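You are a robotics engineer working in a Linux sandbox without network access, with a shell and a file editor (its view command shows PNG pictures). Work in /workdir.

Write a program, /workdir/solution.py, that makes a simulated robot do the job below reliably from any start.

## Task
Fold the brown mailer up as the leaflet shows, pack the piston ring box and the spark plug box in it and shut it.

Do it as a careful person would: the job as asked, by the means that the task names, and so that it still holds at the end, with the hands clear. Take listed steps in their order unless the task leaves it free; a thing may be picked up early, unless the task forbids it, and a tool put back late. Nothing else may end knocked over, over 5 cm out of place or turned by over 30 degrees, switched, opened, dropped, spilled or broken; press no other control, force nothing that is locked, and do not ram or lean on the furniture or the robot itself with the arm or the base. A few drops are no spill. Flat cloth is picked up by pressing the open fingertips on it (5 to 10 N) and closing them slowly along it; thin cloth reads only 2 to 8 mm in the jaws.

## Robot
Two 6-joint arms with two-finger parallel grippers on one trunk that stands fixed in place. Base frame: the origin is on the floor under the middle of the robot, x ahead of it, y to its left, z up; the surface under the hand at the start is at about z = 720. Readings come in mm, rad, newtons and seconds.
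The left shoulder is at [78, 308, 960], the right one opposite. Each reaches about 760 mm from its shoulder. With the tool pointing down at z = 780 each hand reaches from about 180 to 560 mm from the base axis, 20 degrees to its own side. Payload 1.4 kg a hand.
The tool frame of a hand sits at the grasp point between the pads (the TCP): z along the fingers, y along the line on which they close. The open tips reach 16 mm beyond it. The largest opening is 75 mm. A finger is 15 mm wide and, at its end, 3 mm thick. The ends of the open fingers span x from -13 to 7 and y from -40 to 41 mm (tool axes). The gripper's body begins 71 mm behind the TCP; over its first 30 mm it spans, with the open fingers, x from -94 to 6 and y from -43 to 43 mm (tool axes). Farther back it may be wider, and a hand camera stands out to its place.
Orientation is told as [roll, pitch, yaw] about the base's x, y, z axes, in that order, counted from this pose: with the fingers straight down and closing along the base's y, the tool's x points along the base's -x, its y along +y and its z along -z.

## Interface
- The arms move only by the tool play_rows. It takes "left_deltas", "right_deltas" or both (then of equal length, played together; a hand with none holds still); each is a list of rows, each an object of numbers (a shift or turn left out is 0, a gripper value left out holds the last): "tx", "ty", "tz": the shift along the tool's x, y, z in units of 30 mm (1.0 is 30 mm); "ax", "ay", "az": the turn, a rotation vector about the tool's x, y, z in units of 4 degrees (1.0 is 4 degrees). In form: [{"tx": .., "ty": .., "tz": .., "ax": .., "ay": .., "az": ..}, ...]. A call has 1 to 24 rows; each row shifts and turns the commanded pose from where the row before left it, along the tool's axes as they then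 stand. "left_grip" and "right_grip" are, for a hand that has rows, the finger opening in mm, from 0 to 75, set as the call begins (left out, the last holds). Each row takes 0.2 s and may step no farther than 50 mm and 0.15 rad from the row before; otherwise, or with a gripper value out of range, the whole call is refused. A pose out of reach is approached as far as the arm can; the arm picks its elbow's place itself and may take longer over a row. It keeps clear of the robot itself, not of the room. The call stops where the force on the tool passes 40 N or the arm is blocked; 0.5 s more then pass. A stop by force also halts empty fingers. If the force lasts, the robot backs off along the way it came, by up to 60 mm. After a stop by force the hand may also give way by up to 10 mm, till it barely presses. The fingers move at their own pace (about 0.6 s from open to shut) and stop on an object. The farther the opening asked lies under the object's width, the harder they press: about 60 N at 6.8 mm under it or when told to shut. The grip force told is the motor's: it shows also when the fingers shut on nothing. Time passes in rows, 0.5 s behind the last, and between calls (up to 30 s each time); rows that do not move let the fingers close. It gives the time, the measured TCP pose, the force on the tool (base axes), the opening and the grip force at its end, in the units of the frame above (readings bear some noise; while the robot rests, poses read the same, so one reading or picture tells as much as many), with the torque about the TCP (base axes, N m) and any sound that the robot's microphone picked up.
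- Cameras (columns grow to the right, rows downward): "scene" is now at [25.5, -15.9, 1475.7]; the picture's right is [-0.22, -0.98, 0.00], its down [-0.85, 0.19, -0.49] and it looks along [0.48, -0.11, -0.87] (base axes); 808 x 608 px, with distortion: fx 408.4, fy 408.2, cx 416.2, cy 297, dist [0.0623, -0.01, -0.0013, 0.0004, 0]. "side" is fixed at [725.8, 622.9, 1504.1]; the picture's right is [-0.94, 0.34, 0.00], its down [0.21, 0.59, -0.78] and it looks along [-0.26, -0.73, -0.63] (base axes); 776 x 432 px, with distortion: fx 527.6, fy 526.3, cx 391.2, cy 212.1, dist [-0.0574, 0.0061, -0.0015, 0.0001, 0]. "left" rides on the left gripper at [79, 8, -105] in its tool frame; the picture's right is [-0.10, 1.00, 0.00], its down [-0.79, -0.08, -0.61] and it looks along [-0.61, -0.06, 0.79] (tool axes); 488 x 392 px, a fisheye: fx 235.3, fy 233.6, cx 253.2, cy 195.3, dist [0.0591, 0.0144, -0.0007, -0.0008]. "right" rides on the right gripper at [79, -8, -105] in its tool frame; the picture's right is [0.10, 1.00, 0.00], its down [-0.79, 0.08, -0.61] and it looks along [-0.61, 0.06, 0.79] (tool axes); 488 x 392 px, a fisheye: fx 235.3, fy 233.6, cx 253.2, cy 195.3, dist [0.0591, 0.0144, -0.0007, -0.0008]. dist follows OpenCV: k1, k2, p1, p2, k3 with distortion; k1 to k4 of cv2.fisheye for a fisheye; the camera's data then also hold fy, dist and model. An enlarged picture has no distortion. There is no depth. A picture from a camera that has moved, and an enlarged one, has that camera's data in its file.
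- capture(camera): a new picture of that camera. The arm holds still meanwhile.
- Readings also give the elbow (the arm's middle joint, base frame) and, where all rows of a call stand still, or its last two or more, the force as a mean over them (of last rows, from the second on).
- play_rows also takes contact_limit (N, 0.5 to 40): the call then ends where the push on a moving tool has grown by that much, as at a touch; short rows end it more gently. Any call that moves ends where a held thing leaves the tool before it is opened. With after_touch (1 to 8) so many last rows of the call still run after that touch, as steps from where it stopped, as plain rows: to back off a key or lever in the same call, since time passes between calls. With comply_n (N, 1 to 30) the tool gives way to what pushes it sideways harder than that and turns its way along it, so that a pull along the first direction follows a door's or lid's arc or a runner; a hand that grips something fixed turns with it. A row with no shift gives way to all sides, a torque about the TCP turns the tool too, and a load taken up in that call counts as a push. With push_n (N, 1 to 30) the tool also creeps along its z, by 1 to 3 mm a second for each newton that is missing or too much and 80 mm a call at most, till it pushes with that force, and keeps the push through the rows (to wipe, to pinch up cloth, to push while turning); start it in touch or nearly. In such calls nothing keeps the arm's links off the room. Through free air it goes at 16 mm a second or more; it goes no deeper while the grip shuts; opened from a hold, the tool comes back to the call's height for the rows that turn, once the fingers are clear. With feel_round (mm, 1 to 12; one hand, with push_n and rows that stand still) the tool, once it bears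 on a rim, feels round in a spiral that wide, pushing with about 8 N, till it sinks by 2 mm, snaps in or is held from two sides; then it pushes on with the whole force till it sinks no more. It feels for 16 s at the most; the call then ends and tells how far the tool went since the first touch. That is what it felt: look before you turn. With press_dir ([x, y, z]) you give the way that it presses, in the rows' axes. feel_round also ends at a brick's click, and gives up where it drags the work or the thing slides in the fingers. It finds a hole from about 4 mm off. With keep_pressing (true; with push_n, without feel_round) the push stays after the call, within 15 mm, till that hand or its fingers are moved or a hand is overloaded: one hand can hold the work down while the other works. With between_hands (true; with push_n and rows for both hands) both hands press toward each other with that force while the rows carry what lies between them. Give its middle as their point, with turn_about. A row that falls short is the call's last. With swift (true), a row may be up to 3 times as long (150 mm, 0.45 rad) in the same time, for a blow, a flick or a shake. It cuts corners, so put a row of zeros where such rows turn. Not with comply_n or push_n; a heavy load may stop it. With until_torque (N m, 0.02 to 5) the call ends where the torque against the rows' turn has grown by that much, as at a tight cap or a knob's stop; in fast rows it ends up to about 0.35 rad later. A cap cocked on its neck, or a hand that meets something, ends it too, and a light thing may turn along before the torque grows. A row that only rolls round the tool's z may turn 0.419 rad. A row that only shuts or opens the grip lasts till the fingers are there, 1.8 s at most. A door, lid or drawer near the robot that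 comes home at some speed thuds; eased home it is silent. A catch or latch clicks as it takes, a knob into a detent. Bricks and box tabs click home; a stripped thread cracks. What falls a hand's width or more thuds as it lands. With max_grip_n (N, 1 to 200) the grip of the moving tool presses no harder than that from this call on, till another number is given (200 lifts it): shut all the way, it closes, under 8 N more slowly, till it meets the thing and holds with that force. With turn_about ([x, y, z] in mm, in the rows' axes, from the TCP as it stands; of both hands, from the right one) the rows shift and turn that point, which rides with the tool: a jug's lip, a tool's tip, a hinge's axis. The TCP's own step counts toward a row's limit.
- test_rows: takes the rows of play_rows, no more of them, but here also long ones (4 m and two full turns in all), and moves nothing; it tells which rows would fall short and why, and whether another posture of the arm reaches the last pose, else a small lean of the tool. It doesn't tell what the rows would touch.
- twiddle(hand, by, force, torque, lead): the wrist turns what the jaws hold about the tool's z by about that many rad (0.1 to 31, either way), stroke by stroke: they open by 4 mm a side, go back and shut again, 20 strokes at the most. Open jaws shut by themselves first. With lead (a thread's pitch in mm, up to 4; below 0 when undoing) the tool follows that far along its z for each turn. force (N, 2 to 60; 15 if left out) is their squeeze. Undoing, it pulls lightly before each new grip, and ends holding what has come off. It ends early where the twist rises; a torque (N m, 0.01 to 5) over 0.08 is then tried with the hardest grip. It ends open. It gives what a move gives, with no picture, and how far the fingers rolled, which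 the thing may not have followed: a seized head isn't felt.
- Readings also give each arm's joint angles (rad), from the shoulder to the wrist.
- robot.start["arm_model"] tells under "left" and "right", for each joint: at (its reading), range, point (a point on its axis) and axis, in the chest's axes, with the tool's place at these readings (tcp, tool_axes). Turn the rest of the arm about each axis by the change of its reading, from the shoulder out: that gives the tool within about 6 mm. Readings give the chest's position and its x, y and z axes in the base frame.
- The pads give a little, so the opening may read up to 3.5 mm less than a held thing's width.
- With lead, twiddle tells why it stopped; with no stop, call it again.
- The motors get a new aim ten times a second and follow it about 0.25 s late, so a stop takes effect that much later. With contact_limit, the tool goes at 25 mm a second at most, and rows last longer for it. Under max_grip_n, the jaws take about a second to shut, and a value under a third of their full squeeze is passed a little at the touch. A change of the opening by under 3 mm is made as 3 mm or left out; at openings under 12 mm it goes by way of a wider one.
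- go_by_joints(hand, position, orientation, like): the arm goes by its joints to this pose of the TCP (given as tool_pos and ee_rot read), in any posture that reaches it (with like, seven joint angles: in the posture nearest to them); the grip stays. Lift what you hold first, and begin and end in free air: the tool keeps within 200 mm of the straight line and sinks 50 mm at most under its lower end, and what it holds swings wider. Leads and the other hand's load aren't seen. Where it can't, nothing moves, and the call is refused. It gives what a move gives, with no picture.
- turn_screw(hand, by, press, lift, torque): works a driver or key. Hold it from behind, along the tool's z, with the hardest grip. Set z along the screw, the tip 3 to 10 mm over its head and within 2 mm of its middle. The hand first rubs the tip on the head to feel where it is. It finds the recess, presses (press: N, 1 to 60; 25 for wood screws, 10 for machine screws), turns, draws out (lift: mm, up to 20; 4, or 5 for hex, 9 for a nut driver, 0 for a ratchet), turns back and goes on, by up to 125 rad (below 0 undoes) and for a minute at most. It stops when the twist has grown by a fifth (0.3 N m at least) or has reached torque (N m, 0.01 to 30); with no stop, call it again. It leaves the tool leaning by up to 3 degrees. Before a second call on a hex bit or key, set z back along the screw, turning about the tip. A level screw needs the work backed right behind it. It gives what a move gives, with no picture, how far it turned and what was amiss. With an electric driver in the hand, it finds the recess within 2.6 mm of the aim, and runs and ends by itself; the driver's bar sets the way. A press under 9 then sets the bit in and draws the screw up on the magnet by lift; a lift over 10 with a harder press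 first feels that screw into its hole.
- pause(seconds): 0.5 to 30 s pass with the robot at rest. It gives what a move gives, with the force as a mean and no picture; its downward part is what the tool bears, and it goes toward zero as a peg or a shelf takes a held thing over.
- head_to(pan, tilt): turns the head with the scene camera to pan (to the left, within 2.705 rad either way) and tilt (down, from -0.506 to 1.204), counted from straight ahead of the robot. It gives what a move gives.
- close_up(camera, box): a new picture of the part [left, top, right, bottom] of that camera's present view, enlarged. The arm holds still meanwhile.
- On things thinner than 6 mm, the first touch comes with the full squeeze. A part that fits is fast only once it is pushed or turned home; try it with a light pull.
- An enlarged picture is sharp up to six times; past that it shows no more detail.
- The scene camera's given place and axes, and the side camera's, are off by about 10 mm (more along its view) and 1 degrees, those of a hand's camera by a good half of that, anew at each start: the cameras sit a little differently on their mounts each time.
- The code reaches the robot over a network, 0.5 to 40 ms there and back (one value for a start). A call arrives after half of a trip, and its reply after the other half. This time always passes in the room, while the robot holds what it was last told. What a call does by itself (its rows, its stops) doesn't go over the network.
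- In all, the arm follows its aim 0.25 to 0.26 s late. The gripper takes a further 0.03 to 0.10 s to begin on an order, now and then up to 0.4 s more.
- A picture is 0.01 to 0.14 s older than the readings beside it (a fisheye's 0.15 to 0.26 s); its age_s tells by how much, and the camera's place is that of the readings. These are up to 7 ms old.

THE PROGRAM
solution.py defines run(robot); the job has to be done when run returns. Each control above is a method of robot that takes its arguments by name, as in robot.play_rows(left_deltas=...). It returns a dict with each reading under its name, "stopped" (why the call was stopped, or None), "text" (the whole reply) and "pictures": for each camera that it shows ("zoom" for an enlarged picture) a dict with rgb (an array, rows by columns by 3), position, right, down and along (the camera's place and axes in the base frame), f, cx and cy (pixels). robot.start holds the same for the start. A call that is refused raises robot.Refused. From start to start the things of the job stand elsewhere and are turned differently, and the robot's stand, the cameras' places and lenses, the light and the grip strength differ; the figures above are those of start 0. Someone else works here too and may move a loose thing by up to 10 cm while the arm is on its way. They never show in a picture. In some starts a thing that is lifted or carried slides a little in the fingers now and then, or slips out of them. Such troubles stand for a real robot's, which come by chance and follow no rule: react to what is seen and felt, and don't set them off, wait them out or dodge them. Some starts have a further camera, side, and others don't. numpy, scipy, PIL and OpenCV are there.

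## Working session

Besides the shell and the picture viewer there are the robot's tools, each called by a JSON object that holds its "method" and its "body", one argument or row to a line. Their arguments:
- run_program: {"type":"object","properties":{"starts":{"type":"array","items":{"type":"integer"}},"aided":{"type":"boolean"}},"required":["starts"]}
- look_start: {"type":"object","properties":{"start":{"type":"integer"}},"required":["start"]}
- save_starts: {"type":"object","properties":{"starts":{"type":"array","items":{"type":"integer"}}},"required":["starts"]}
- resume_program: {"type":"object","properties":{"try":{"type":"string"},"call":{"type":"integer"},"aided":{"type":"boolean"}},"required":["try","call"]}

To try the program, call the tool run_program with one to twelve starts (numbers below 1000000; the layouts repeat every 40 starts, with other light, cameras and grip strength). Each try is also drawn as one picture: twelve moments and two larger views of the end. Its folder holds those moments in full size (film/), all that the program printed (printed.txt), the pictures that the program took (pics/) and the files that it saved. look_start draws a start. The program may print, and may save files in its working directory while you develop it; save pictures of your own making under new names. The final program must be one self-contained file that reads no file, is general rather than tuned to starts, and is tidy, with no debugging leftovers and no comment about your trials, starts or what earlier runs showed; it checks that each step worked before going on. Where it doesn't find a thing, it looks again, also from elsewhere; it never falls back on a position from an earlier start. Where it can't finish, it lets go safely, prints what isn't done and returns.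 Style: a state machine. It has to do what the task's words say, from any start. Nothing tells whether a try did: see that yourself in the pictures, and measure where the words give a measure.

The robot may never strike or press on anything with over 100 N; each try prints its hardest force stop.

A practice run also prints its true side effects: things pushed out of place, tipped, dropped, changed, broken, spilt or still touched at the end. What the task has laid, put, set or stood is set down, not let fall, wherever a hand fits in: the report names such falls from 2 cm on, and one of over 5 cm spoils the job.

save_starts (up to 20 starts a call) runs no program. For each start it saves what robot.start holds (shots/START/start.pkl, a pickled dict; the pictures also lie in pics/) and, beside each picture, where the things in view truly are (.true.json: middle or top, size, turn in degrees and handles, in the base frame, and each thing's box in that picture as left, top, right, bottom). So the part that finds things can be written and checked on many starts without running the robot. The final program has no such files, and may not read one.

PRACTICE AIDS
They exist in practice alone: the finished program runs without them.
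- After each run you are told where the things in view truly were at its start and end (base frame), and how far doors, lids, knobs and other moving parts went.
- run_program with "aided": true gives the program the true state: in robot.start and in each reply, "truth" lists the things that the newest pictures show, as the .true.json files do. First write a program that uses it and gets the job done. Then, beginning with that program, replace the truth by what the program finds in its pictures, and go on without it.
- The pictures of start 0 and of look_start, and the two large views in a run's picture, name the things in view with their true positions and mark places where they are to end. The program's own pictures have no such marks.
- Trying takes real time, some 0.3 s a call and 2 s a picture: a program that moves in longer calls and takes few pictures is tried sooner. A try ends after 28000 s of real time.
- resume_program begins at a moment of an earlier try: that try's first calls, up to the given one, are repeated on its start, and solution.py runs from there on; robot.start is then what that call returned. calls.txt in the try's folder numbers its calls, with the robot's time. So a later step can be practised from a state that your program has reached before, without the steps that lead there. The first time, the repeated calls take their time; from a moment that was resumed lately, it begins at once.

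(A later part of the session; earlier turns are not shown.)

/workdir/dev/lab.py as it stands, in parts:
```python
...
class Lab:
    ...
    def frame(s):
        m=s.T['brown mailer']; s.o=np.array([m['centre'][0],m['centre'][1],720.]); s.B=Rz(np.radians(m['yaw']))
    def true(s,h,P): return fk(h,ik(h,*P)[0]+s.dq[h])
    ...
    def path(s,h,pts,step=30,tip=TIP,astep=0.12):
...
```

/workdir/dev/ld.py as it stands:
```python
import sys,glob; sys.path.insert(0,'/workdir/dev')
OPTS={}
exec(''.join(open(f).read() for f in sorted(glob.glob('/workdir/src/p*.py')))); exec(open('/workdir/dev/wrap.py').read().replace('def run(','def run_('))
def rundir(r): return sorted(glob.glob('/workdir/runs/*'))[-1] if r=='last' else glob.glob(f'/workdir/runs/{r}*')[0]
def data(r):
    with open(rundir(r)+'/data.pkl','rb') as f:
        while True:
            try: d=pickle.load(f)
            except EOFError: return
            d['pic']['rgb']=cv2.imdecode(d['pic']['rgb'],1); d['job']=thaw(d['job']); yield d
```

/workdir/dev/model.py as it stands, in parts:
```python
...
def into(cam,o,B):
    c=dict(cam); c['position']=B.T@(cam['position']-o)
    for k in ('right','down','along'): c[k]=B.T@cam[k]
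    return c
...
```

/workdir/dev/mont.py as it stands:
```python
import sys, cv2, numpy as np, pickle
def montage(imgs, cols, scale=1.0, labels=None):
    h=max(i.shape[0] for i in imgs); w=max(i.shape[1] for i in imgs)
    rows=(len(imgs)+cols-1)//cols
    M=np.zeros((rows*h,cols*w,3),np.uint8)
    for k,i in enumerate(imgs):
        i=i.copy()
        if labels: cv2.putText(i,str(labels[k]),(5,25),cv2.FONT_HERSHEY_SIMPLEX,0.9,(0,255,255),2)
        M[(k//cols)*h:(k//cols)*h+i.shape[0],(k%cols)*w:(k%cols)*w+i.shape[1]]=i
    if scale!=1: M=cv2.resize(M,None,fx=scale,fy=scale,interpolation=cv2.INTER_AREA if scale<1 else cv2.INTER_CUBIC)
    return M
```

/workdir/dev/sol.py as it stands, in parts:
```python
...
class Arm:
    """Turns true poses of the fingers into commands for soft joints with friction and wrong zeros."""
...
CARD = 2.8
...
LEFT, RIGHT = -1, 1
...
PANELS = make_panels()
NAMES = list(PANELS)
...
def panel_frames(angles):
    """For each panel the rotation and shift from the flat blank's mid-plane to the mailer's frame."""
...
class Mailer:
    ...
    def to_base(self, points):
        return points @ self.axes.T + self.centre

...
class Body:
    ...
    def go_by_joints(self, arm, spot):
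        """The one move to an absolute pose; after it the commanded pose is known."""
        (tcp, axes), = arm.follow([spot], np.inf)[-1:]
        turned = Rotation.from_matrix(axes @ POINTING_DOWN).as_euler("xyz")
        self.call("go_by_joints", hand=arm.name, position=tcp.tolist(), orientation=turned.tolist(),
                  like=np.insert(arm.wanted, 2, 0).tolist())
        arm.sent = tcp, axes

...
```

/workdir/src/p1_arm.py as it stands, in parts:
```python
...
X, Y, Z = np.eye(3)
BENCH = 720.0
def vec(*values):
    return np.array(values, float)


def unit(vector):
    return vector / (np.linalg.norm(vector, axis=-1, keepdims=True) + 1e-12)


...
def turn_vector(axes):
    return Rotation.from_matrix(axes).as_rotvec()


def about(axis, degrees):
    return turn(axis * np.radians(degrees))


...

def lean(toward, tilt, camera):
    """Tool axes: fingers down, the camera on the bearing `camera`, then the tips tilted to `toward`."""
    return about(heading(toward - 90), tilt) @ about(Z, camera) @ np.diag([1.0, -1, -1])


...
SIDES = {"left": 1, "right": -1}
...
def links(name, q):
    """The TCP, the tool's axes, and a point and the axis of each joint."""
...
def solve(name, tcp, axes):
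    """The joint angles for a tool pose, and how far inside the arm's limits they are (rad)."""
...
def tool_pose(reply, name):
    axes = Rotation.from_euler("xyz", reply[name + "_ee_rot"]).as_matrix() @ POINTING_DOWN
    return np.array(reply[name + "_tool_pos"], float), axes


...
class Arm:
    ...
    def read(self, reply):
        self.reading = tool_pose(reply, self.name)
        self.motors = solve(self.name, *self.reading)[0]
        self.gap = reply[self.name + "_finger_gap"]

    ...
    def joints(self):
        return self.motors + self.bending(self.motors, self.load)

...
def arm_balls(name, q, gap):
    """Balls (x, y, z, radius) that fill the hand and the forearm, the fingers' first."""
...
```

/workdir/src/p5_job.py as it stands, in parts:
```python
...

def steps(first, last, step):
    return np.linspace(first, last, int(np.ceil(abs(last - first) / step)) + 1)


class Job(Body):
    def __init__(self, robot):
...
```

View /workdir/view/a.png

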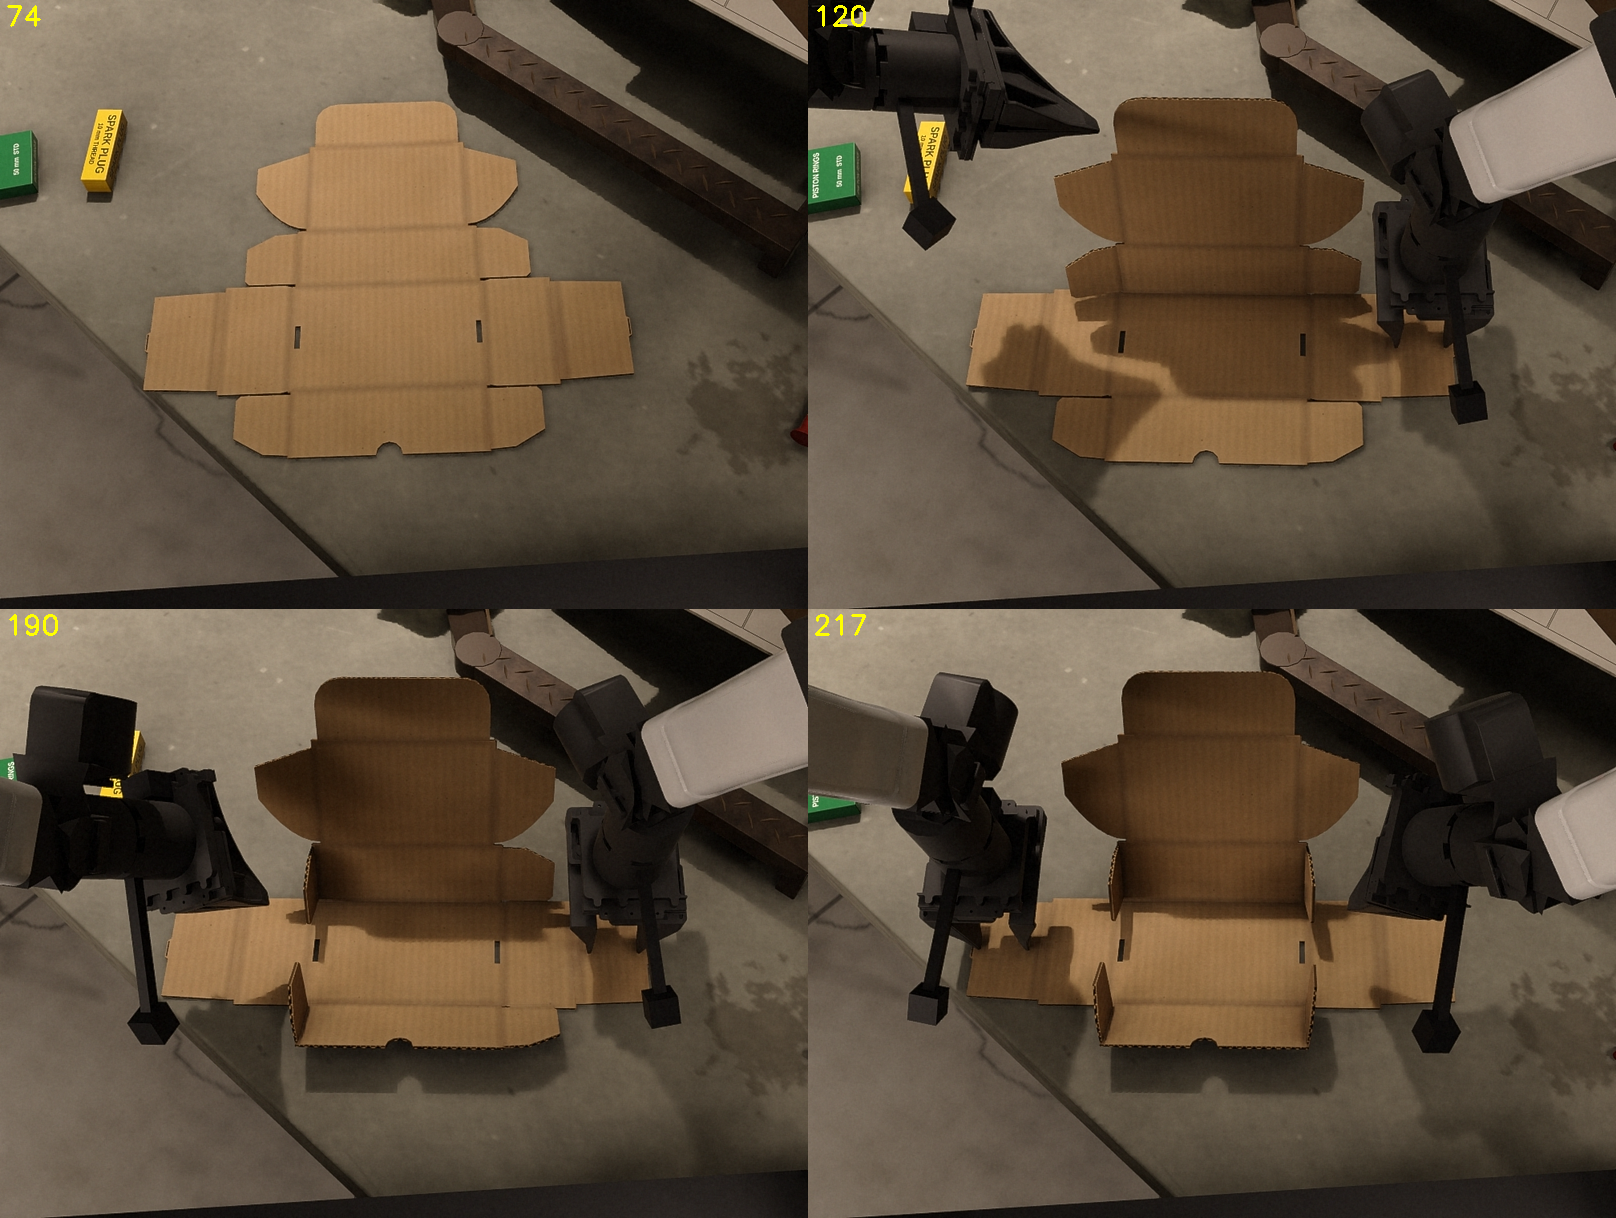

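View /workdir/view/b.png

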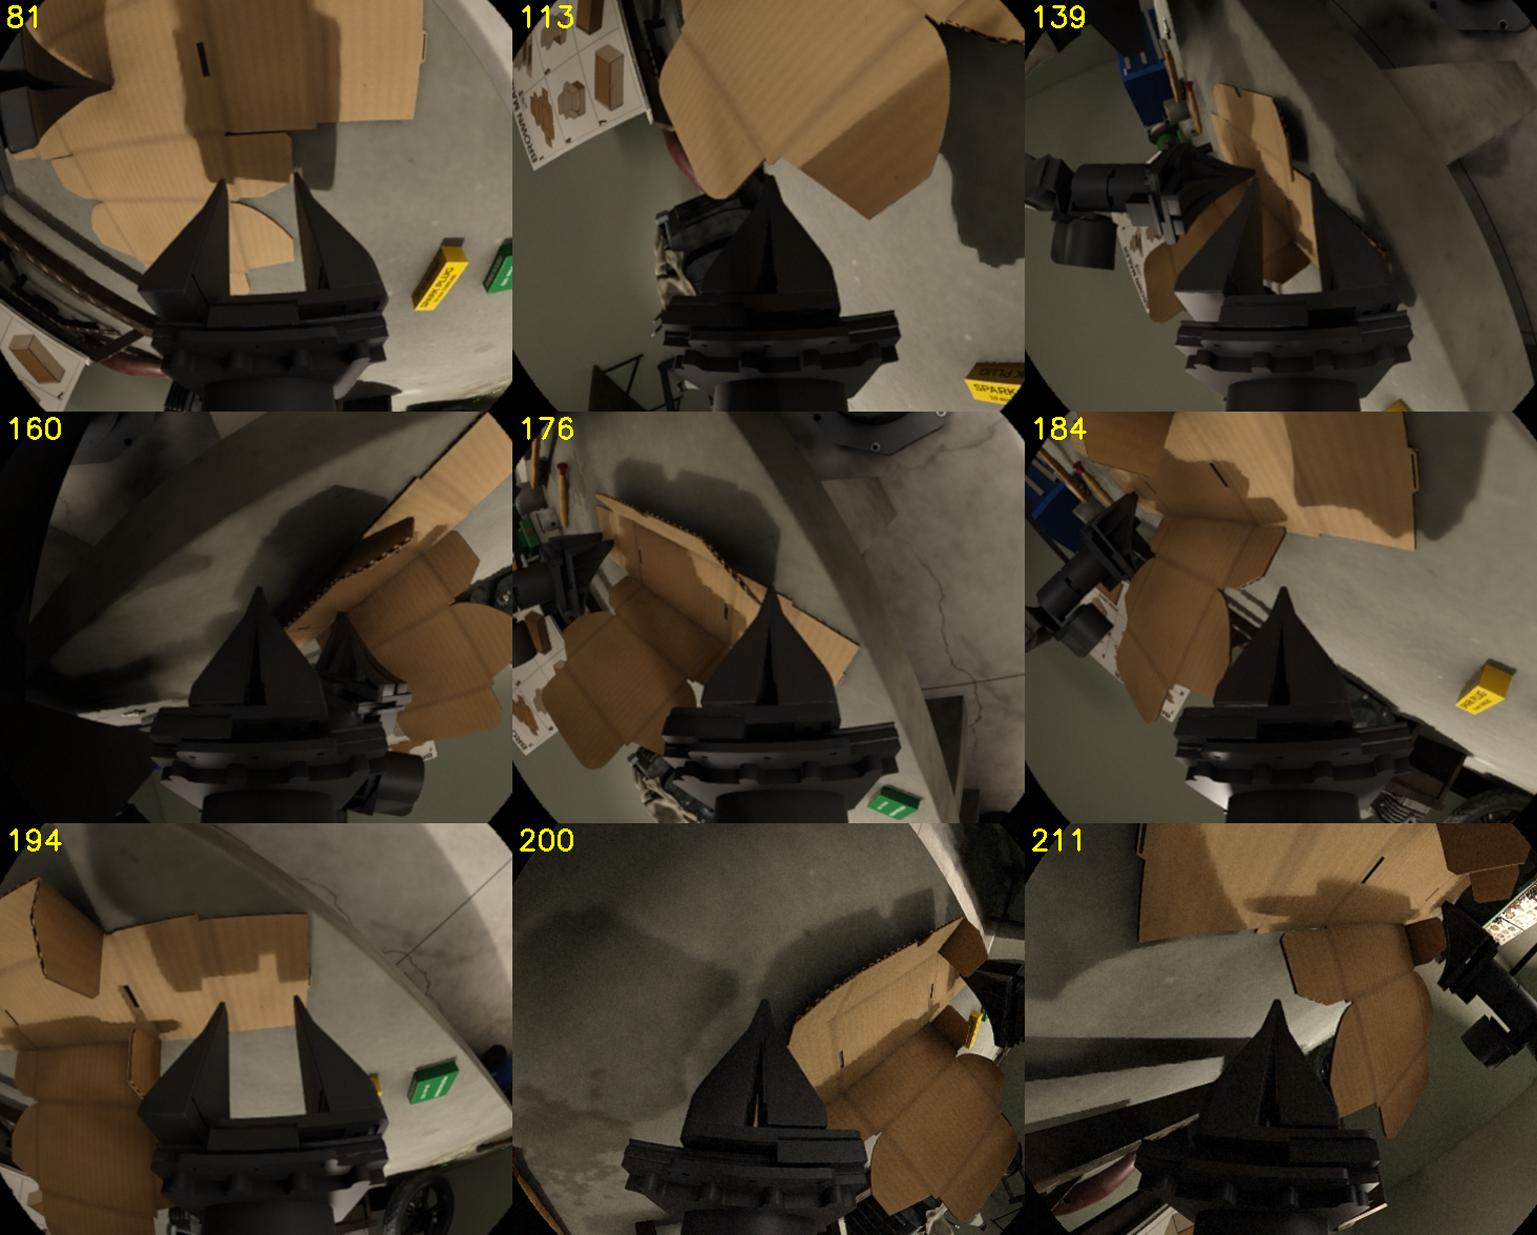

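```bash
cd /workdir; cat > src/p3_sight.py <<'E'

# ------------------------------------------------------------------ pictures

@dataclass
class Camera:
    """A pinhole (enlarged pictures) or a fisheye (the hands' own pictures)."""
    picture: dict
    position: np.ndarray
    axes: np.ndarray

    @classmethod
    def of(cls, picture):
        return cls(picture, vec(*picture["position"]), np.transpose([picture[key] for key in ("right", "down", "along")]))

    def carried(self, shift, turned):
        return Camera(self.picture, turned @ self.position + shift, turned @ self.axes)

    def seen_from(self, origin, axes):
        return self.carried(-axes.T @ origin, axes.T)

    def adjusted(self, change):
        return Camera(self.picture, self.position + change[:3], about(change[3:], 1) @ self.axes)

    def project(self, points):
        lens, local = self.picture, (points - self.position) @ self.axes
        if lens.get("model") == "fisheye":
            radius = np.linalg.norm(local[..., :2], axis=-1) + 1e-9
            angle = np.arctan2(radius, local[..., 2])
            scale = angle * np.polyval([*lens["dist"][::-1], 1], angle ** 2) / radius
        else:
            scale = 1 / np.maximum(local[..., 2], 1)
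        return local[..., :2] * scale[..., None] * (lens["f"], lens.get("fy", lens["f"])) + (lens["cx"], lens["cy"])

    def sees(self, points):
        pixels, size = self.project(points), vec(*self.picture["rgb"].shape[1::-1])
        return (abs(pixels - size / 2) < size / 2 - 5).all(-1) & (unit(points - self.position) @ self.axes[:, 2] > 0.42)

    def across(self, points, tangents, outward):
        """For points of edges: their pixels, the edges' normals there, and how a shift moves them along those."""
        pixels = self.project(points)
        slopes = np.stack([self.project(points + 0.1 * axis) - pixels for axis in (X, Y, Z)], -1) * 10
        normals = unit(np.einsum("nij,nj->ni", slopes, tangents)[:, ::-1] * (1, -1))
        gains = np.einsum("ni,nij->nj", normals, slopes)
        signs = np.sign((gains * outward).sum(1))[:, None]
        return pixels, normals * signs, gains * signs


def sample(image, pixels):
    if not pixels.size:
        return np.zeros(pixels.shape[:-1] + image.shape[2:], np.float32)
    return cv2.remap(image, pixels.astype(np.float32), None, cv2.INTER_LINEAR, borderMode=cv2.BORDER_REPLICATE)


def profiles(image, pixels, normals, offsets):
    return sample(image, pixels[:, None] + normals[:, None] * offsets[:, None])


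def smooth(picture):
    return cv2.GaussianBlur(picture["rgb"].astype(np.float32), (0, 0), 0.7)


def colour_cast(picture):
    """What grey looks like to a camera; most of the room is grey."""
    pixels = smooth(picture)[::4, ::4].reshape(-1, 3)
    pixels = pixels[pixels.min(1) > np.percentile(pixels.min(1), 55)]
    return np.median(pixels / pixels.mean(1, keepdims=True), axis=0).astype(np.float32)


def best_offsets(strengths, offsets, spreads):
    """Along each normal the place and the strength of the likeliest edge."""
    rows = np.arange(len(strengths))
    best = np.clip((strengths * np.exp(-0.5 * (offsets / spreads[:, None]) ** 2)).argmax(1), 1, len(offsets) - 2)
    for _ in range(2):
        best = np.clip(best + np.sign(strengths[rows, best + 1] - strengths[rows, best - 1]).astype(int)
                       * (strengths[rows, best] < np.maximum(strengths[rows, best + 1], strengths[rows, best - 1])),
                       1, len(offsets) - 2)
    before, peak, after = (strengths[rows, best + step] for step in (-1, 0, 1))
    return offsets[best] + 0.25 * np.clip((before - after) / np.minimum(before - 2 * peak + after, -1e-6), -2, 2), peak


def robust_step(jacobian, misses, weights, scales, prior, away):
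    """The change that best explains the misses, given a prior `away` from here; and its information matrix."""
    change = np.zeros(len(away))
    for grace in (3, 1.7, 1, 1):
        trust = weights / scales ** 2 / (1 + ((misses - jacobian @ change) / (grace * scales)) ** 2) ** 2
        information = jacobian.T @ (jacobian * trust[:, None]) + prior
        change = np.linalg.solve(information, jacobian.T @ (trust * misses) + prior @ away)
    return change, information


def finger_outline():
    """Points and tangents of the open fingers' outline as their own camera sees it, and its outward side."""
    outline = np.array([(6, 22.6, -48), (6, 15.1, -30), (6, 7.55, -12), (6, 4.66, 4), (6, 2.57, 15.5), (6, 0, 15.5),
                        (-5.5, 0, 15.5), (-19, 0, 0), (-28.8, 0, -15), (-38.8, 0, -30), (-45.8, 0, -40)]) + 38.2 * Y
    points = np.vstack([start + (end - start) * (np.arange(count)[:, None] + 0.5) / count
                        for start, end, count in zip(outline, outline[1:], (6, 6, 6, 5, 2, 3, 6, 6, 6, 3))])
    tangents = np.repeat(unit(np.diff(outline, axis=0)), (6, 6, 6, 5, 2, 3, 6, 6, 6, 3), axis=0)
    return np.vstack([points, points * (1, -1, 1)]), np.vstack([tangents, tangents * (-1, 1, -1)])


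def fit_mount(camera):
    """Corrects a hand camera's place in its tool's frame by the dark outline of the open fingers."""
    points, tangents = finger_outline()
    grey, change = smooth(camera.picture).mean(2), np.zeros(6)
    for spread in (16, 12, 7, 4, 3, 3):
        now = camera.adjusted(change)
        pixels, normals, gains = now.across(points, tangents, np.cross(points - now.position, tangents))
        offsets = np.arange(-spread, spread + 0.1, 0.5)
        rises = profiles(grey, pixels, normals, offsets + 1) - profiles(grey, pixels, normals, offsets - 1)
        misses, rises = best_offsets(rises, offsets, np.full(len(points), spread))
        jacobian = -np.c_[gains, np.radians(np.cross(points - now.position, gains))]
        prior = np.diag(np.repeat([4.0, 0.45], 3) ** -2)
        change += robust_step(jacobian, misses, (rises > 10) / 3, max(0.7, spread / 4), prior, -change)[0]
    return camera.adjusted(change), np.mean((abs(misses) < 0.7) & (rises > 10))


# ------------------------------------------------------------------ seeing the mailer

RASTER_ORIGIN = vec(215, 115)
SLOTS = [np.array([(80.7, -11), (76.3, -11), (76.3, 11), (80.7, 11)]) * (side, 1) for side in (LEFT, RIGHT)]


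def blank_raster():
    """The flat blank at half a millimetre a cell: which panel lies there."""
    raster = np.full((770, 860), -1, np.int16)
    for index, outline in [*enumerate(panel.outline for panel in PANELS.values()), *((-1, slot) for slot in SLOTS)]:
        cv2.fillPoly(raster, [((outline + RASTER_ORIGIN) * 16).astype(np.int32)], index, shift=3)
    return raster


BLANK = blank_raster()


def panel_at(points):
    columns, rows = np.moveaxis((points[..., :2] + RASTER_ORIGIN) * 2 + 0.5, -1, 0)
    return BLANK[np.clip(rows, 0, BLANK.shape[0] - 1).astype(int), np.clip(columns, 0, BLANK.shape[1] - 1).astype(int)]


def blank_edges():
    """Points along the cuts and folds: their panel, their place and outward normal, and the panel beyond a fold."""
    found = []
    loops = [(index, panel.outline, 1) for index, panel in enumerate(PANELS.values())] + [(0, slot, -1) for slot in SLOTS]
    for index, outline, facing in loops:
        ends = np.roll(outline, -1, 0)
        winding = facing * np.sign((outline * ends[:, ::-1] * (1, -1)).sum())
        for start, end in zip(outline, ends):
            count = max(1, int(np.linalg.norm(end - start) / 4.5))
            normal = winding * unit(end - start)[::-1] * (1, -1)
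            for point in start + (end - start) * (np.arange(count)[:, None] + 0.5) / count:
                beyond = panel_at(point + normal)
                if beyond < 0 and not ("inner" in NAMES[index] and abs(point[1]) < 12):
                    found += [(index, *point, face * CARD / 2, *normal, 0, -1) for face in (1, -1)]
                elif beyond >= 0 and PANELS[NAMES[beyond]].parent == NAMES[index]:
                    found.append((index, *point, 0, *normal, 0, beyond))
    found = np.array(found)
    return found[:, 0].astype(int), found[:, 1:4], found[:, 4:7], found[:, 7].astype(int)


EDGE_PANELS, EDGE_POINTS, EDGE_NORMALS, EDGE_BEYOND = blank_edges()


def lineage(name):
    return [name, *lineage(PANELS[name].parent)] if name else []


CARRIES = np.array([[hinge in lineage(name) for hinge in NAMES[1:]] for name in NAMES])

# The unknowns: the head camera's error, the mailer's place and hinges, and the arms' lasting and passing errors.
HEAD, PLACE, HINGES = slice(0, 6), slice(6, 9), slice(9, 25)
ZEROS = {"left": slice(25, 31), "right": slice(31, 37)}
SLACK = {"left": slice(37, 43), "right": slice(43, 49)}
SLACK_SPREAD = vec(0.15, 0.2, 0.25, 0.3, 0.3, 0.45)


def hinge_index(name):
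    return HINGES.start + NAMES.index(name) - 1


def mailer_of(state):
    x, y, yaw = state[PLACE]
    return Mailer(vec(x, y, BENCH), yaw, dict(zip(NAMES[1:], state[HINGES])))


def arm_error(state, name):
    return np.radians(state[ZEROS[name]] + state[SLACK[name]])


class Shape:
    """The mailer's panels in the base frame."""

    def __init__(self, mailer):
        frames = panel_frames(mailer.angles).values()
        self.axes = mailer.axes @ np.array([axes for axes, _ in frames])
        self.origins = mailer.to_base(np.array([shift for _, shift in frames]))

    def hits(self, eye, points):
        """For each panel and point, how far beyond the point the ray from the eye meets the panel."""
        start = np.einsum("ki,kij->kj", eye - self.origins, self.axes)[:, None]
        rays = unit(points - eye) @ self.axes
        lengths = -start[..., 2] / (rays[..., 2] + 1e-9)
        met = panel_at(start[..., :2] + lengths[..., None] * rays[..., :2]) == np.arange(len(NAMES))[:, None]
        return np.where(met & (lengths > 0), lengths - np.linalg.norm(points - eye, axis=1), np.inf)


def screened(eye, points, balls):
    """Which points are hidden by a ball."""
    rays, centres = unit(points - eye), balls[:, :3] - eye
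    along = np.clip(rays @ centres.T, 0, np.linalg.norm(points - eye, axis=1)[:, None])
    return ((centres ** 2).sum(1) - 2 * along * (rays @ centres.T) + along ** 2 < balls[:, 3] ** 2).any(1)


@dataclass
class Edges:
    """Points where a picture should go from brown card to something dark or grey."""
    panels: np.ndarray
    points: np.ndarray
    pixels: np.ndarray
    normals: np.ndarray
    gains: np.ndarray
    free: np.ndarray        # no card lies behind the edge
    weights: np.ndarray


class View:
    """One picture, from the head (without `arm`) or from a hand, and what the robot hides in it."""

    def __init__(self, camera, cast, balls, arm=None):
        self.given, self.balls, self.arm = camera, balls, arm
        self.joints = arm and arm.joints() - arm.offset
        self.colours = smooth(camera.picture) / cast
        self.brown = np.maximum(self.colours[..., 0] - self.colours[..., 2], 0)

    def camera(self, state):
        if not self.arm:
            return self.given.adjusted(state[HEAD])
        return self.given.carried(*links(self.arm.name, self.joints + arm_error(state, self.arm.name))[:2])

    def edges(self, state, among=slice(None)):
        camera, shape = self.camera(state), Shape(mailer_of(state))
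        panels, flat, beyond = EDGE_PANELS[among], EDGE_POINTS[among], EDGE_BEYOND[among]
        axes = shape.axes[panels]
        points = np.einsum("nij,nj->ni", axes, flat) + shape.origins[panels]
        normals, onward = (np.einsum("nij,nj->ni", shape.axes[owners], EDGE_NORMALS[among]) for owners in (panels, beyond))
        faces, tangents = axes[..., 2] * np.sign(flat[:, 2:]), np.cross(normals, axes[..., 2])
        to_eye = unit(camera.position - points)
        sideways = unit(np.cross(tangents, to_eye))

        def dot(first, second):
            return (first * second).sum(1)

        fold, face_seen, cut_seen = beyond >= 0, dot(faces, to_eye) > 0, dot(normals, to_eye) > 0
        outward = sideways * np.sign(dot(sideways, np.where((face_seen | fold)[:, None], normals, -faces)))[:, None]
        points = points + outward * fold[:, None] * CARD / 2
        band = abs(dot(faces, outward)) * CARD * cut_seen
        keep = np.flatnonzero(np.where(fold, dot(onward, outward) < -0.05, face_seen | cut_seen) & camera.sees(points)
                              & (abs(dot(tangents, to_eye)) < 0.97))
        own = np.arange(len(NAMES))[:, None]
        own = (own == panels[keep]) | (own == beyond[keep])
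        inner = shape.hits(camera.position, (points - 2.5 * outward)[keep])
        outer = shape.hits(camera.position, (points + 2.0 * outward)[keep])
        free = np.isinf(shape.hits(camera.position, (points + (2.0 + band)[:, None] * outward)[keep]).min(0))
        pixels, normals, gains = camera.across(points[keep], tangents[keep], outward[keep])
        scale = np.linalg.norm(gains, axis=1)
        good = (np.isfinite(inner.min(0)) & (np.where(own, np.inf, np.minimum(inner, outer)).min(0) > -2)
                & (free | (band[keep] * scale > 1.2)) & ~screened(camera.position, points[keep], self.balls))
        weights = np.clip(scale * np.sqrt(1 - dot(tangents, to_eye)[keep] ** 2), 0, 1) * np.where(free, 1, 0.7)
        return Edges(*(values[good] for values in (panels[keep], points[keep], pixels, normals, gains, free, weights)))

    def strengths(self, edges, reach):
        """How much the picture looks like each edge at offsets along its normal; about 1 where it does."""
        offsets = np.arange(-np.ceil(reach) - 3, np.ceil(reach) + 3.1, 0.5)
        brown = profiles(self.brown, edges.pixels, edges.normals, offsets)
        level, rest = np.maximum(brown[:, :-12], brown[:, 2:-10]) + 8, brown[:, 12:]
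        drops = (brown[:, 4:-8] - brown[:, 8:-4]) / level
        bare = np.clip(1.5 - 3 * rest / level, 0, 1)
        return np.maximum(drops, 0) * np.where(edges.free[:, None], 2.0 * bare, 3.0), offsets[6:-6]

    def agreement(self, edges, reach=1):
        return np.minimum(self.strengths(edges, reach)[0].max(1), 1)

    def score(self, state, among=slice(None), reach=1):
        edges = self.edges(state, among)
        return edges.weights @ (self.agreement(edges, reach) - 0.4)

    def jacobian(self, state, edges):
        """How far each unknown moves each edge along its normal in the picture."""
        def turning(axes, pivots):
            return np.radians(np.einsum("nki,ki->nk", np.cross(edges.points[:, None] - pivots, edges.gains[:, None]), axes))

        mailer, jacobian = mailer_of(state), np.zeros((len(edges.points), len(state)))
        shape, hinges = Shape(mailer), list(PANELS.values())[1:]
        axes, pivots = (np.einsum("kij,kj->ki", shape.axes[1:], [getattr(hinge, key) for hinge in hinges]) for key in ("axis", "pivot"))
        jacobian[:, HINGES] = turning(axes, pivots + shape.origins[1:]) * CARRIES[edges.panels]
        jacobian[:, PLACE] = np.c_[edges.gains[:, :2], turning(Z[None], mailer.centre[None])]
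        if self.arm:
            name = self.arm.name
            pivots, axes = links(name, self.joints + arm_error(state, name))[2:]
            jacobian[:, ZEROS[name]] = jacobian[:, SLACK[name]] = -turning(axes, pivots)
        else:
            jacobian[:, HEAD] = -np.c_[edges.gains, turning(np.eye(3), np.tile(self.camera(state).position, (3, 1)))]
        return jacobian


class Belief:
    """A Kalman filter over the unknowns, corrected by the mailer's edges in pictures."""

    def __init__(self):
        self.state = np.zeros(49)
        zeros = vec(1.2, 1.2, 1.5, 2.5, 2.5, 2.5)
        spreads = np.r_[np.full(3, 7), np.full(3, 0.7), np.full(3, 10), np.full(16, 0.5), zeros, zeros, SLACK_SPREAD, SLACK_SPREAD]
        self.covariance = np.diag(spreads ** 2)

    def spread(self, index):
        return np.sqrt(self.covariance.diagonal()[index])

    def expect(self, index, value, spread):
        """Forgets what was known of some unknowns."""
        self.state[index] = value
        self.covariance[index] = self.covariance[:, index] = 0
        self.loosen(index, spread)

    def loosen(self, index, spread):
        index = np.arange(len(self.state))[index]
        self.covariance[index, index] += np.square(spread)

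    def refine(self, view, state, doubts):
        """Draws the model's edges to the picture's, searching as far as the shares `doubts` of the prior allow."""
        prior = np.linalg.inv(self.covariance)
        for doubt in doubts:
            edges = view.edges(state)
            jacobian = view.jacobian(state, edges)
            spreads = np.clip(doubt * np.sqrt(((jacobian @ self.covariance) * jacobian).sum(1)), 1.5, 20)
            misses, strengths = best_offsets(*view.strengths(edges, 2 * spreads.max(initial=1)), spreads)
            weights = edges.weights * np.clip(2 * strengths - 0.5, 0, 1) * (abs(misses) < 2.5 * spreads) / 6
            change, information = robust_step(jacobian, misses, weights, spreads / 2, prior, self.state - state)
            state = state + change
        return state, information

    def scan(self, view, state):
        """Tries each doubtful hinge through its range, from the floor outward."""
        state = state.copy()
        for column, name in enumerate(NAMES[1:]):
            index, among = hinge_index(name), CARRIES[EDGE_PANELS, column] | (EDGE_BEYOND == column + 1)
            spread = self.spread(index)
            if spread < 3:
                continue
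            lever = np.hypot(*np.ptp(EDGE_POINTS[among, :2] * abs(np.cross(PANELS[name].axis, Z))[:2], axis=0))
            angles = self.state[index] + steps(-3 * spread, 3 * spread, 150 / lever)
            merits = []
            for state[index] in angles:
                merits.append(view.score(state, among, 2) / 2 - 0.5 * ((state[index] - self.state[index]) / spread) ** 2)
            state[index] = angles[np.argmax(merits)]
        return state

    def fit(self, view, state=None):
        """The best explanation of a picture, its information matrix, and the share of the edges that agree."""
        def merit(found):
            away = found[0] - self.state
            return view.score(found[0]) / 2 - 0.5 * away @ np.linalg.solve(self.covariance, away)

        best = self.refine(view, self.state if state is None else state, (1.5, 1, 0.6, 0.3, 0.1, 0, 0))
        for _ in range(2):
            scanned = self.scan(view, best[0])
            if abs(scanned - best[0]).max() < 3:
                break
            best = max(best, self.refine(view, scanned, (0.2, 0.1, 0, 0)), key=merit)
        edges = view.edges(best[0])
        return *best, edges.weights @ (view.agreement(edges) > 0.5) / (edges.weights.sum() + 10)

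    def accept(self, state, information):
        self.state, self.covariance = state, np.linalg.inv(information)

    def search(self, view):
        """Looks for the mailer, folded as believed, all over the bench; the best places first."""
        camera, cell = view.camera(self.state), 4
        grid = np.stack(np.meshgrid(np.arange(-150, 1050, cell), np.arange(-800, 600, cell), BENCH), -1)[:, :, 0]
        red, green, blue = np.moveaxis(sample(view.colours, camera.project(grid)), -1, 0)
        tint = (red - blue) / (red + green + blue + 25)
        known = camera.sees(grid) & ~screened(camera.position, grid.reshape(-1, 3), view.balls).reshape(tint.shape)
        card = (np.clip((tint - 0.075) * 30, -1, 1) * known).astype(np.float32)
        patch = np.stack(np.meshgrid(*[np.arange(-300, 301, cell)] * 2, 0), -1)[:, :, 0]
        believed, found = mailer_of(self.state), []
        for yaw in range(-180, 180, 5):
            shape = Shape(replace(believed, yaw=yaw))
            inner = np.isfinite(shape.hits(camera.position, (patch + believed.centre).reshape(-1, 3)).min(0))
            inner = inner.reshape(patch.shape[:2]).astype(np.float32)
            matches = cv2.filter2D(card, -1, 2 * inner - cv2.dilate(inner, np.ones((11, 11))), borderType=cv2.BORDER_CONSTANT)
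            found.append((matches.max(), *grid.reshape(-1, 3)[matches.argmax(), :2], yaw))
        return [vec(*place[1:]) for place in sorted(found, reverse=True)[:3]]

E
python3 - <<'E'
import re
s=open('/workdir/src/p5_job.py').read()
blk='''def steps(first, last, step):
    return np.linspace(first, last, int(np.ceil(abs(last - first) / step)) + 1)


'''
s=s.replace(blk,''); open('/workdir/src/p5_job.py','w').write(s)
s=open('/workdir/src/p1_arm.py').read()
s=s.replace('def lean(toward',blk+'def lean(toward'); open('/workdir/src/p1_arm.py','w').write(s)
E
cat > dev/vis.py <<'E'
from ld import *
from mont import montage
def overlay(view,state,k=1.0,crop=None):
    im=cv2.resize((255*(view.given.picture['rgb'][...,::-1]/255.)**.7).astype(np.uint8),None,fx=k,fy=k,interpolation=cv2.INTER_CUBIC)
    e=view.edges(state); a=view.agreement(e)
    for u,f,g in zip(e.pixels,e.free,a): cv2.circle(im,tuple(((u+.5)*k*8-4).astype(int)),10,((0,255,0) if f else (255,255,0)) if g>.5 else ((0,0,255) if f else (255,0,255)),-1,cv2.LINE_AA,3)
    return im
def all_balls(arms,own=None):
    B=[]
    for a in arms:
        b=arm_balls(a.name,a.joints(),a.gap)
        if a is own: b=b[:31]
        B.append(b+(0,0,0,3 if a is own else 8))
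    return np.vstack(B)
E
cat > /tmp/t.py <<'E'
import sys; sys.path.insert(0,'/workdir/dev')
from vis import *
print(len(EDGE_POINTS))
np.set_printoptions(precision=2)
for s in range(0,30,3):
    r=pickle.load(open(f'/workdir/shots/{s}/start.pkl','rb'))
    for h in SIDES:
        c=Camera.of(r['pictures'][h]).seen_from(*tool_pose(r,h)); t=time.time(); m,q=fit_mount(c)
        d,info=OLD.fit_mount(OLD.into(r['pictures'][h],*tool_pose(r,h)))
        print(s,h,round(q,2),m.position-c.position,d[:3],np.degrees(turn_vector(m.axes@c.axes.T)),np.degrees(d[3:]),info['inl'],colour_cast(r['pictures'][h]))
E
OMP_NUM_THREADS=1 python3 /tmp/t.py
```

```text
1185
0 left 0.82 [ 1.17 -2.29  3.79] [ 1.2  -1.9   3.94] [0.19 0.01 0.11] [ 0.28 -0.04  0.23] 80 [1.07 1.01 0.92]
0 right 0.84 [-7.53 -0.81  7.45] [-7.46 -0.93  7.68] [ 0.24 -0.3  -0.15] [ 0.24 -0.39 -0.21] 84 [1.13 1.02 0.85]
3 left 0.77 [ 2.03 -0.22  0.91] [2.04 0.09 1.  ] [ 0.17 -0.05  0.01] [ 0.24 -0.08  0.11] 73 [1.08 1.02 0.9 ]
3 right 0.91 [ 6.08 -2.51 -5.4 ] [ 5.98 -2.78 -5.56] [ 0.08  0.17 -0.12] [ 0.05  0.24 -0.22] 88 [1.09 1.03 0.88]
6 left 0.77 [1.58 4.11 1.97] [1.64 4.17 2.1 ] [-0.26  0.06  0.04] [-0.29  0.    0.1 ] 76 [1.02 1.02 0.97]
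6 right 0.61 [ 3.37  2.58 -1.32] [ 3.31  2.31 -1.45] [-0.15  0.13 -0.12] [-0.19  0.18 -0.21] 61 [0.99 1.03 0.97]
9 left 0.91 [ 0.84 -1.78 -0.71] [ 0.65 -1.63 -0.78] [ 0.22  0.19 -0.01] [0.26 0.3  0.04] 90 [1.11 1.01 0.88]
9 right 0.76 [ 7.    0.49 -5.74] [ 7.12  0.6  -5.94] [-0.02  0.06 -0.01] [-0.01  0.04  0.05] 74 [1.12 1.03 0.86]
12 left 0.96 [-3.15  2.41  1.37] [-3.04  2.42  1.5 ] [-0.09 -0.25 -0.01] [-0.09 -0.33 -0.  ] 93 [1.15 1.02 0.83]
12 right 0.94 [ 0.02 -1.57 -2.17] [ 0.11 -1.92 -2.05] [-0.37 -0.18  0.12] [-0.47 -0.26  0.03] 92 [1.09 1.03 0.87]
15 left 0.76 [-0.35  2.56  1.75] [-0.39  2.48  1.82] [-0.52 -0.02  0.2 ] [-0.58 -0.01  0.21] 72 [1.09 1.03 0.88]
15 right 0.21 [-1.38 -0.46  0.34] [-3.23 -0.41  5.32] [ 0.17 -0.08 -0.09] [-0.04  0.19  0.03] 26 [1.09 1.06 0.84]
18 left 0.8 [ 7.47 -0.03 -4.86] [ 7.28  0.01 -5.18] [-0.22  0.28  0.16] [-0.24  0.43  0.19] 77 [1.02 1.   0.98]
18 right 0.8 [-4.56 -1.29  0.65] [-4.72 -1.35  0.56] [0.01 0.19 0.06] [-0.01  0.29  0.05] 77 [1.02 1.01 0.96]
21 left 0.91 [-0.9  -1.98 -0.58] [-1.06 -1.83 -0.68] [0.02 0.26 0.07] [0.05 0.35 0.12] 89 [1.08 1.02 0.91]
21 right 0.94 [ 3.59 -3.34  0.97] [ 3.6  -3.88  1.12] [-0.28 -0.05  0.09] [-0.41 -0.09 -0.07] 92 [1.05 1.02 0.93]
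24 left 0.97 [ 1.76 -2.2  -7.14] [ 1.73 -2.26 -7.35] [ 0.43  0.03 -0.2 ] [ 0.47  0.07 -0.26] 95 [1.01 1.04 0.94]
24 right 0.6 [-1.18 -5.89  1.87] [-1.41 -5.73  1.65] [ 0.39 -0.12 -0.05] [ 0.54 -0.04 -0.13] 57 [1.06 1.04 0.9 ]
27 left 0.99 [-9.35 -0.13  1.91] [-9.34 -0.17  1.98] [-0.04 -0.16 -0.02] [-0.04 -0.17 -0.04] 97 [1.02 1.03 0.95]
27 right 0.69 [5.49 1.44 2.63] [5.75 1.29 2.84] [-0.29  0.13  0.13] [-0.41  0.    0.17] 70 [1.03 1.05 0.92]
```

```bash
cd /workdir; cat >> dev/vis.py <<'E'
def shot(s):
    r=pickle.load(open(f'/workdir/shots/{s}/start.pkl','rb')); p=r['pictures']['scene']; k=1.6
    K=np.array([[p['f'],0,p['cx']],[0,p['fy'],p['cy']],[0,0,1]]); K2=np.array([[p['f']*k,0,p['cx']*k],[0,p['f']*k,p['cy']*k],[0,0,1]])
    m=cv2.initUndistortRectifyMap(K,np.array(p['dist']),None,K2,(int(808*k),int(608*k)),cv2.CV_32FC1)
    q={kk:p[kk] for kk in('position','right','down','along')}; q.update(f=K2[0,0],cx=K2[0,2],cy=K2[1,2],rgb=cv2.remap(p['rgb'],*m,cv2.INTER_CUBIC))
    T=json.load(open(glob.glob(f'/workdir/shots/{s}/pics/*scene.true.json')[0])); T=T if isinstance(T,list) else T.get('things',T)
    return r,q,{t['name']:t for t in T}
E
cat > /tmp/t.py <<'E'
import sys; sys.path.insert(0,'/workdir/dev')
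from vis import *
I=[]
for s in range(30):
    r,q,T=shot(s); arms=[Arm(h,r) for h in SIDES]; b=Belief(); b.state[PLACE]=400,-100,0
    v=View(Camera.of(q),colour_cast(q),all_balls(arms)); t=time.time(); C=b.search(v); t1=time.time()-t
    b.expect(PLACE,C[0],(8,8,4)); st,inf,share=b.fit(v); m=T['brown mailer']
    print(s,C[0]-[*m['centre'][:2],m['yaw']],'fit',st[PLACE]-[*m['centre'][:2],m['yaw']],'head',st[HEAD],f'share {share:.2f} t {t1:.1f} {time.time()-t-t1:.2f}',abs(st[HINGES]).max().round(1))
    if share<.85 or s<2:
        u=v.camera(st).project(mailer_of(st).to_base(vec(0,70,0))).astype(int); im=overlay(v,st); I.append(im[max(0,u[1]-220):u[1]+220,max(0,u[0]-260):u[0]+260])
cv2.imwrite('/workdir/view/a.png',montage(I[:9],3))
E
OMP_NUM_THREADS=1 python3 /tmp/t.py
```

```text
0 [-7. -1.  1.] fit [-12.1   1.2   0.6] head [ 3.9 -1.7 -9.6  0.2  0.1  0. ] share 0.52 t 2.5 0.05 0.0
1 [4. 1. 2.] fit [0.9 1.9 0.7] head [ 2.4 -0.7 -7.1 -0.   0.2  0. ] share 0.48 t 2.1 0.04 0.0
2 [ 4. 11. -1.] fit [ 4.7  9.7 -0.3] head [-0.5  1.   2.  -0.1 -0.1  0. ] share 0.70 t 2.1 0.04 0.0
3 [ -1. -10.   0.] fit [-8.7 -7.1 -0. ] head [  5.9  -2.2 -12.4   0.3   0.4   0. ] share 0.76 t 2.0 0.06 0.1
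4 [-12.  12.   0.] fit [-12.7  11.3   0.6] head [ 0.6  0.5 -1.5  0.  -0.1  0. ] share 0.46 t 2.1 0.05 0.1
5 [13. -5.  1.] fit [ 5.3 -1.7  0.2] head [  5.9  -2.5 -13.6  -0.    0.6  -0. ] share 0.60 t 2.1 0.05 0.2
6 [ 2. 27. -1.] fit [-2.5 24.6  0.4] head [  3.4   1.8 -10.2  -0.2   0.3   0.1] share 0.78 t 2.2 0.05 0.1
7 [27.  8.  0.] fit [20.9  8.7  0.6] head [ 4.7 -0.5 -7.6  0.1  0.3  0.1] share 0.70 t 2.0 0.05 0.1
8 [11. -3.  2.] fit [ 4.9 -1.4 -0.4] head [  4.6  -1.2 -10.    0.1   0.1   0.1] share 0.41 t 2.1 0.04 0.1
9 [-16.   7.  -1.] fit [-15.7   6.6  -0.1] head [-0.2  0.3 -4.6  0.1 -0.  -0. ] share 0.74 t 2.0 0.04 0.1
10 [  7. -19.   2.] fit [  0.3 -16.3  -0.1] head [  5.2  -2.1 -12.1   0.1   0.6   0. ] share 0.66 t 1.8 0.04 0.1
11 [-15.  10.  -2.] fit [-17.    8.7   0.1] head [ 1.5  1.  -9.7 -0.  -0.   0. ] share 0.77 t 1.9 0.04 0.2
12 [ 5.  1. -1.] fit [1.1 3.1 0.1] head [ 3.  -1.6 -6.5  0.3  0.1 -0.1] share 0.74 t 1.6 0.04 0.1
13 [ -2. -14.   1.] fit [-10.7  -9.8   0.7] head [  6.7  -3.2 -17.7   0.3   0.7  -0. ] share 0.64 t 1.8 0.04 0.1
14 [10. -6.  2.] fit [ 8.  -3.7  0.1] head [ 1.5 -1.8 -2.2 -0.2  0.1 -0. ] share 0.33 t 1.8 0.04 0.1
15 [25. 17. -3.] fit [21.9 16.1 -0.8] head [ 2.4  0.7 -3.3  0.1 -0.   0. ] share 0.36 t 1.7 0.04 0.1
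16 [-7.  6.  2.] fit [-7.6  6.8  0.8] head [ 0.4 -0.6 -2.6 -0.   0.   0. ] share 0.74 t 1.7 0.04 0.0
17 [1. 6. 3.] fit [-3.9  8.1  0.8] head [  3.8  -1.6 -10.7   0.    0.2   0.1] share 0.52 t 1.6 0.04 0.0
18 [ 9. 10.  2.] fit [ 4.1 11.6 -0. ] head [ 3.8 -1.3 -8.6 -0.   0.2  0.1] share 0.56 t 1.5 0.04 0.1
19 [-5.  4.  3.] fit [-6.1  5.6  1.1] head [ 0.8 -1.2 -3.3 -0.   0.1  0. ] share 0.76 t 1.7 0.03 0.0
20 [  0. -15.  -1.] fit [ -5.5 -12.7   0.3] head [ 4.2 -1.8 -9.7  0.3  0.2 -0. ] share 0.75 t 1.8 0.04 0.0
21 [9. 8. 2.] fit [ 5.8  8.3 -0.1] head [ 2.4 -0.3 -1.1  0.   0.1  0.1] share 0.74 t 2.0 0.05 0.0
22 [ 6. 13. -1.] fit [ 0.3 13.  -1. ] head [  4.4  -0.  -11.5   0.1   0.3   0.1] share 0.74 t 1.9 0.05 0.1
23 [ 2. 25.  0.] fit [ 1.6 24.5  0.7] head [ 0.3  0.4 -0.9 -0.   0.1  0. ] share 0.64 t 1.9 0.04 0.0
24 [-7.  2. -2.] fit [-6.6  1.3 -1.4] head [-0.3  0.6 -6.4 -0.1 -0.1  0. ] share 0.74 t 1.8 0.04 0.3
25 [16. -1. -1.] fit [ 6.7  0.3 -0.3] head [  7.1  -1.  -15.6   0.3   0.6   0.1] share 0.76 t 1.8 0.04 0.1
26 [ 7.  7. -1.] fit [ 1.9  8.  -0.3] head [ 3.9 -0.8 -8.6  0.1  0.2  0. ] share 0.56 t 2.0 0.05 0.1
27 [-20.  -1.  -2.] fit [-24.5  -1.8  -0.7] head [ 3.5  0.6 -8.1  0.1  0.2  0. ] share 0.66 t 1.9 0.04 0.1
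28 [-27.  -1.   1.] fit [-28.2  -0.9   0.8] head [ 0.9 -0.1 -8.1  0.  -0.2  0. ] share 0.66 t 1.7 0.05 0.2
29 [-9. 13. -1.] fit [-15.3  12.9  -0.9] head [  4.8   0.1 -12.1   0.1   0.4   0. ] share 0.69 t 1.8 0.04 0.1
```

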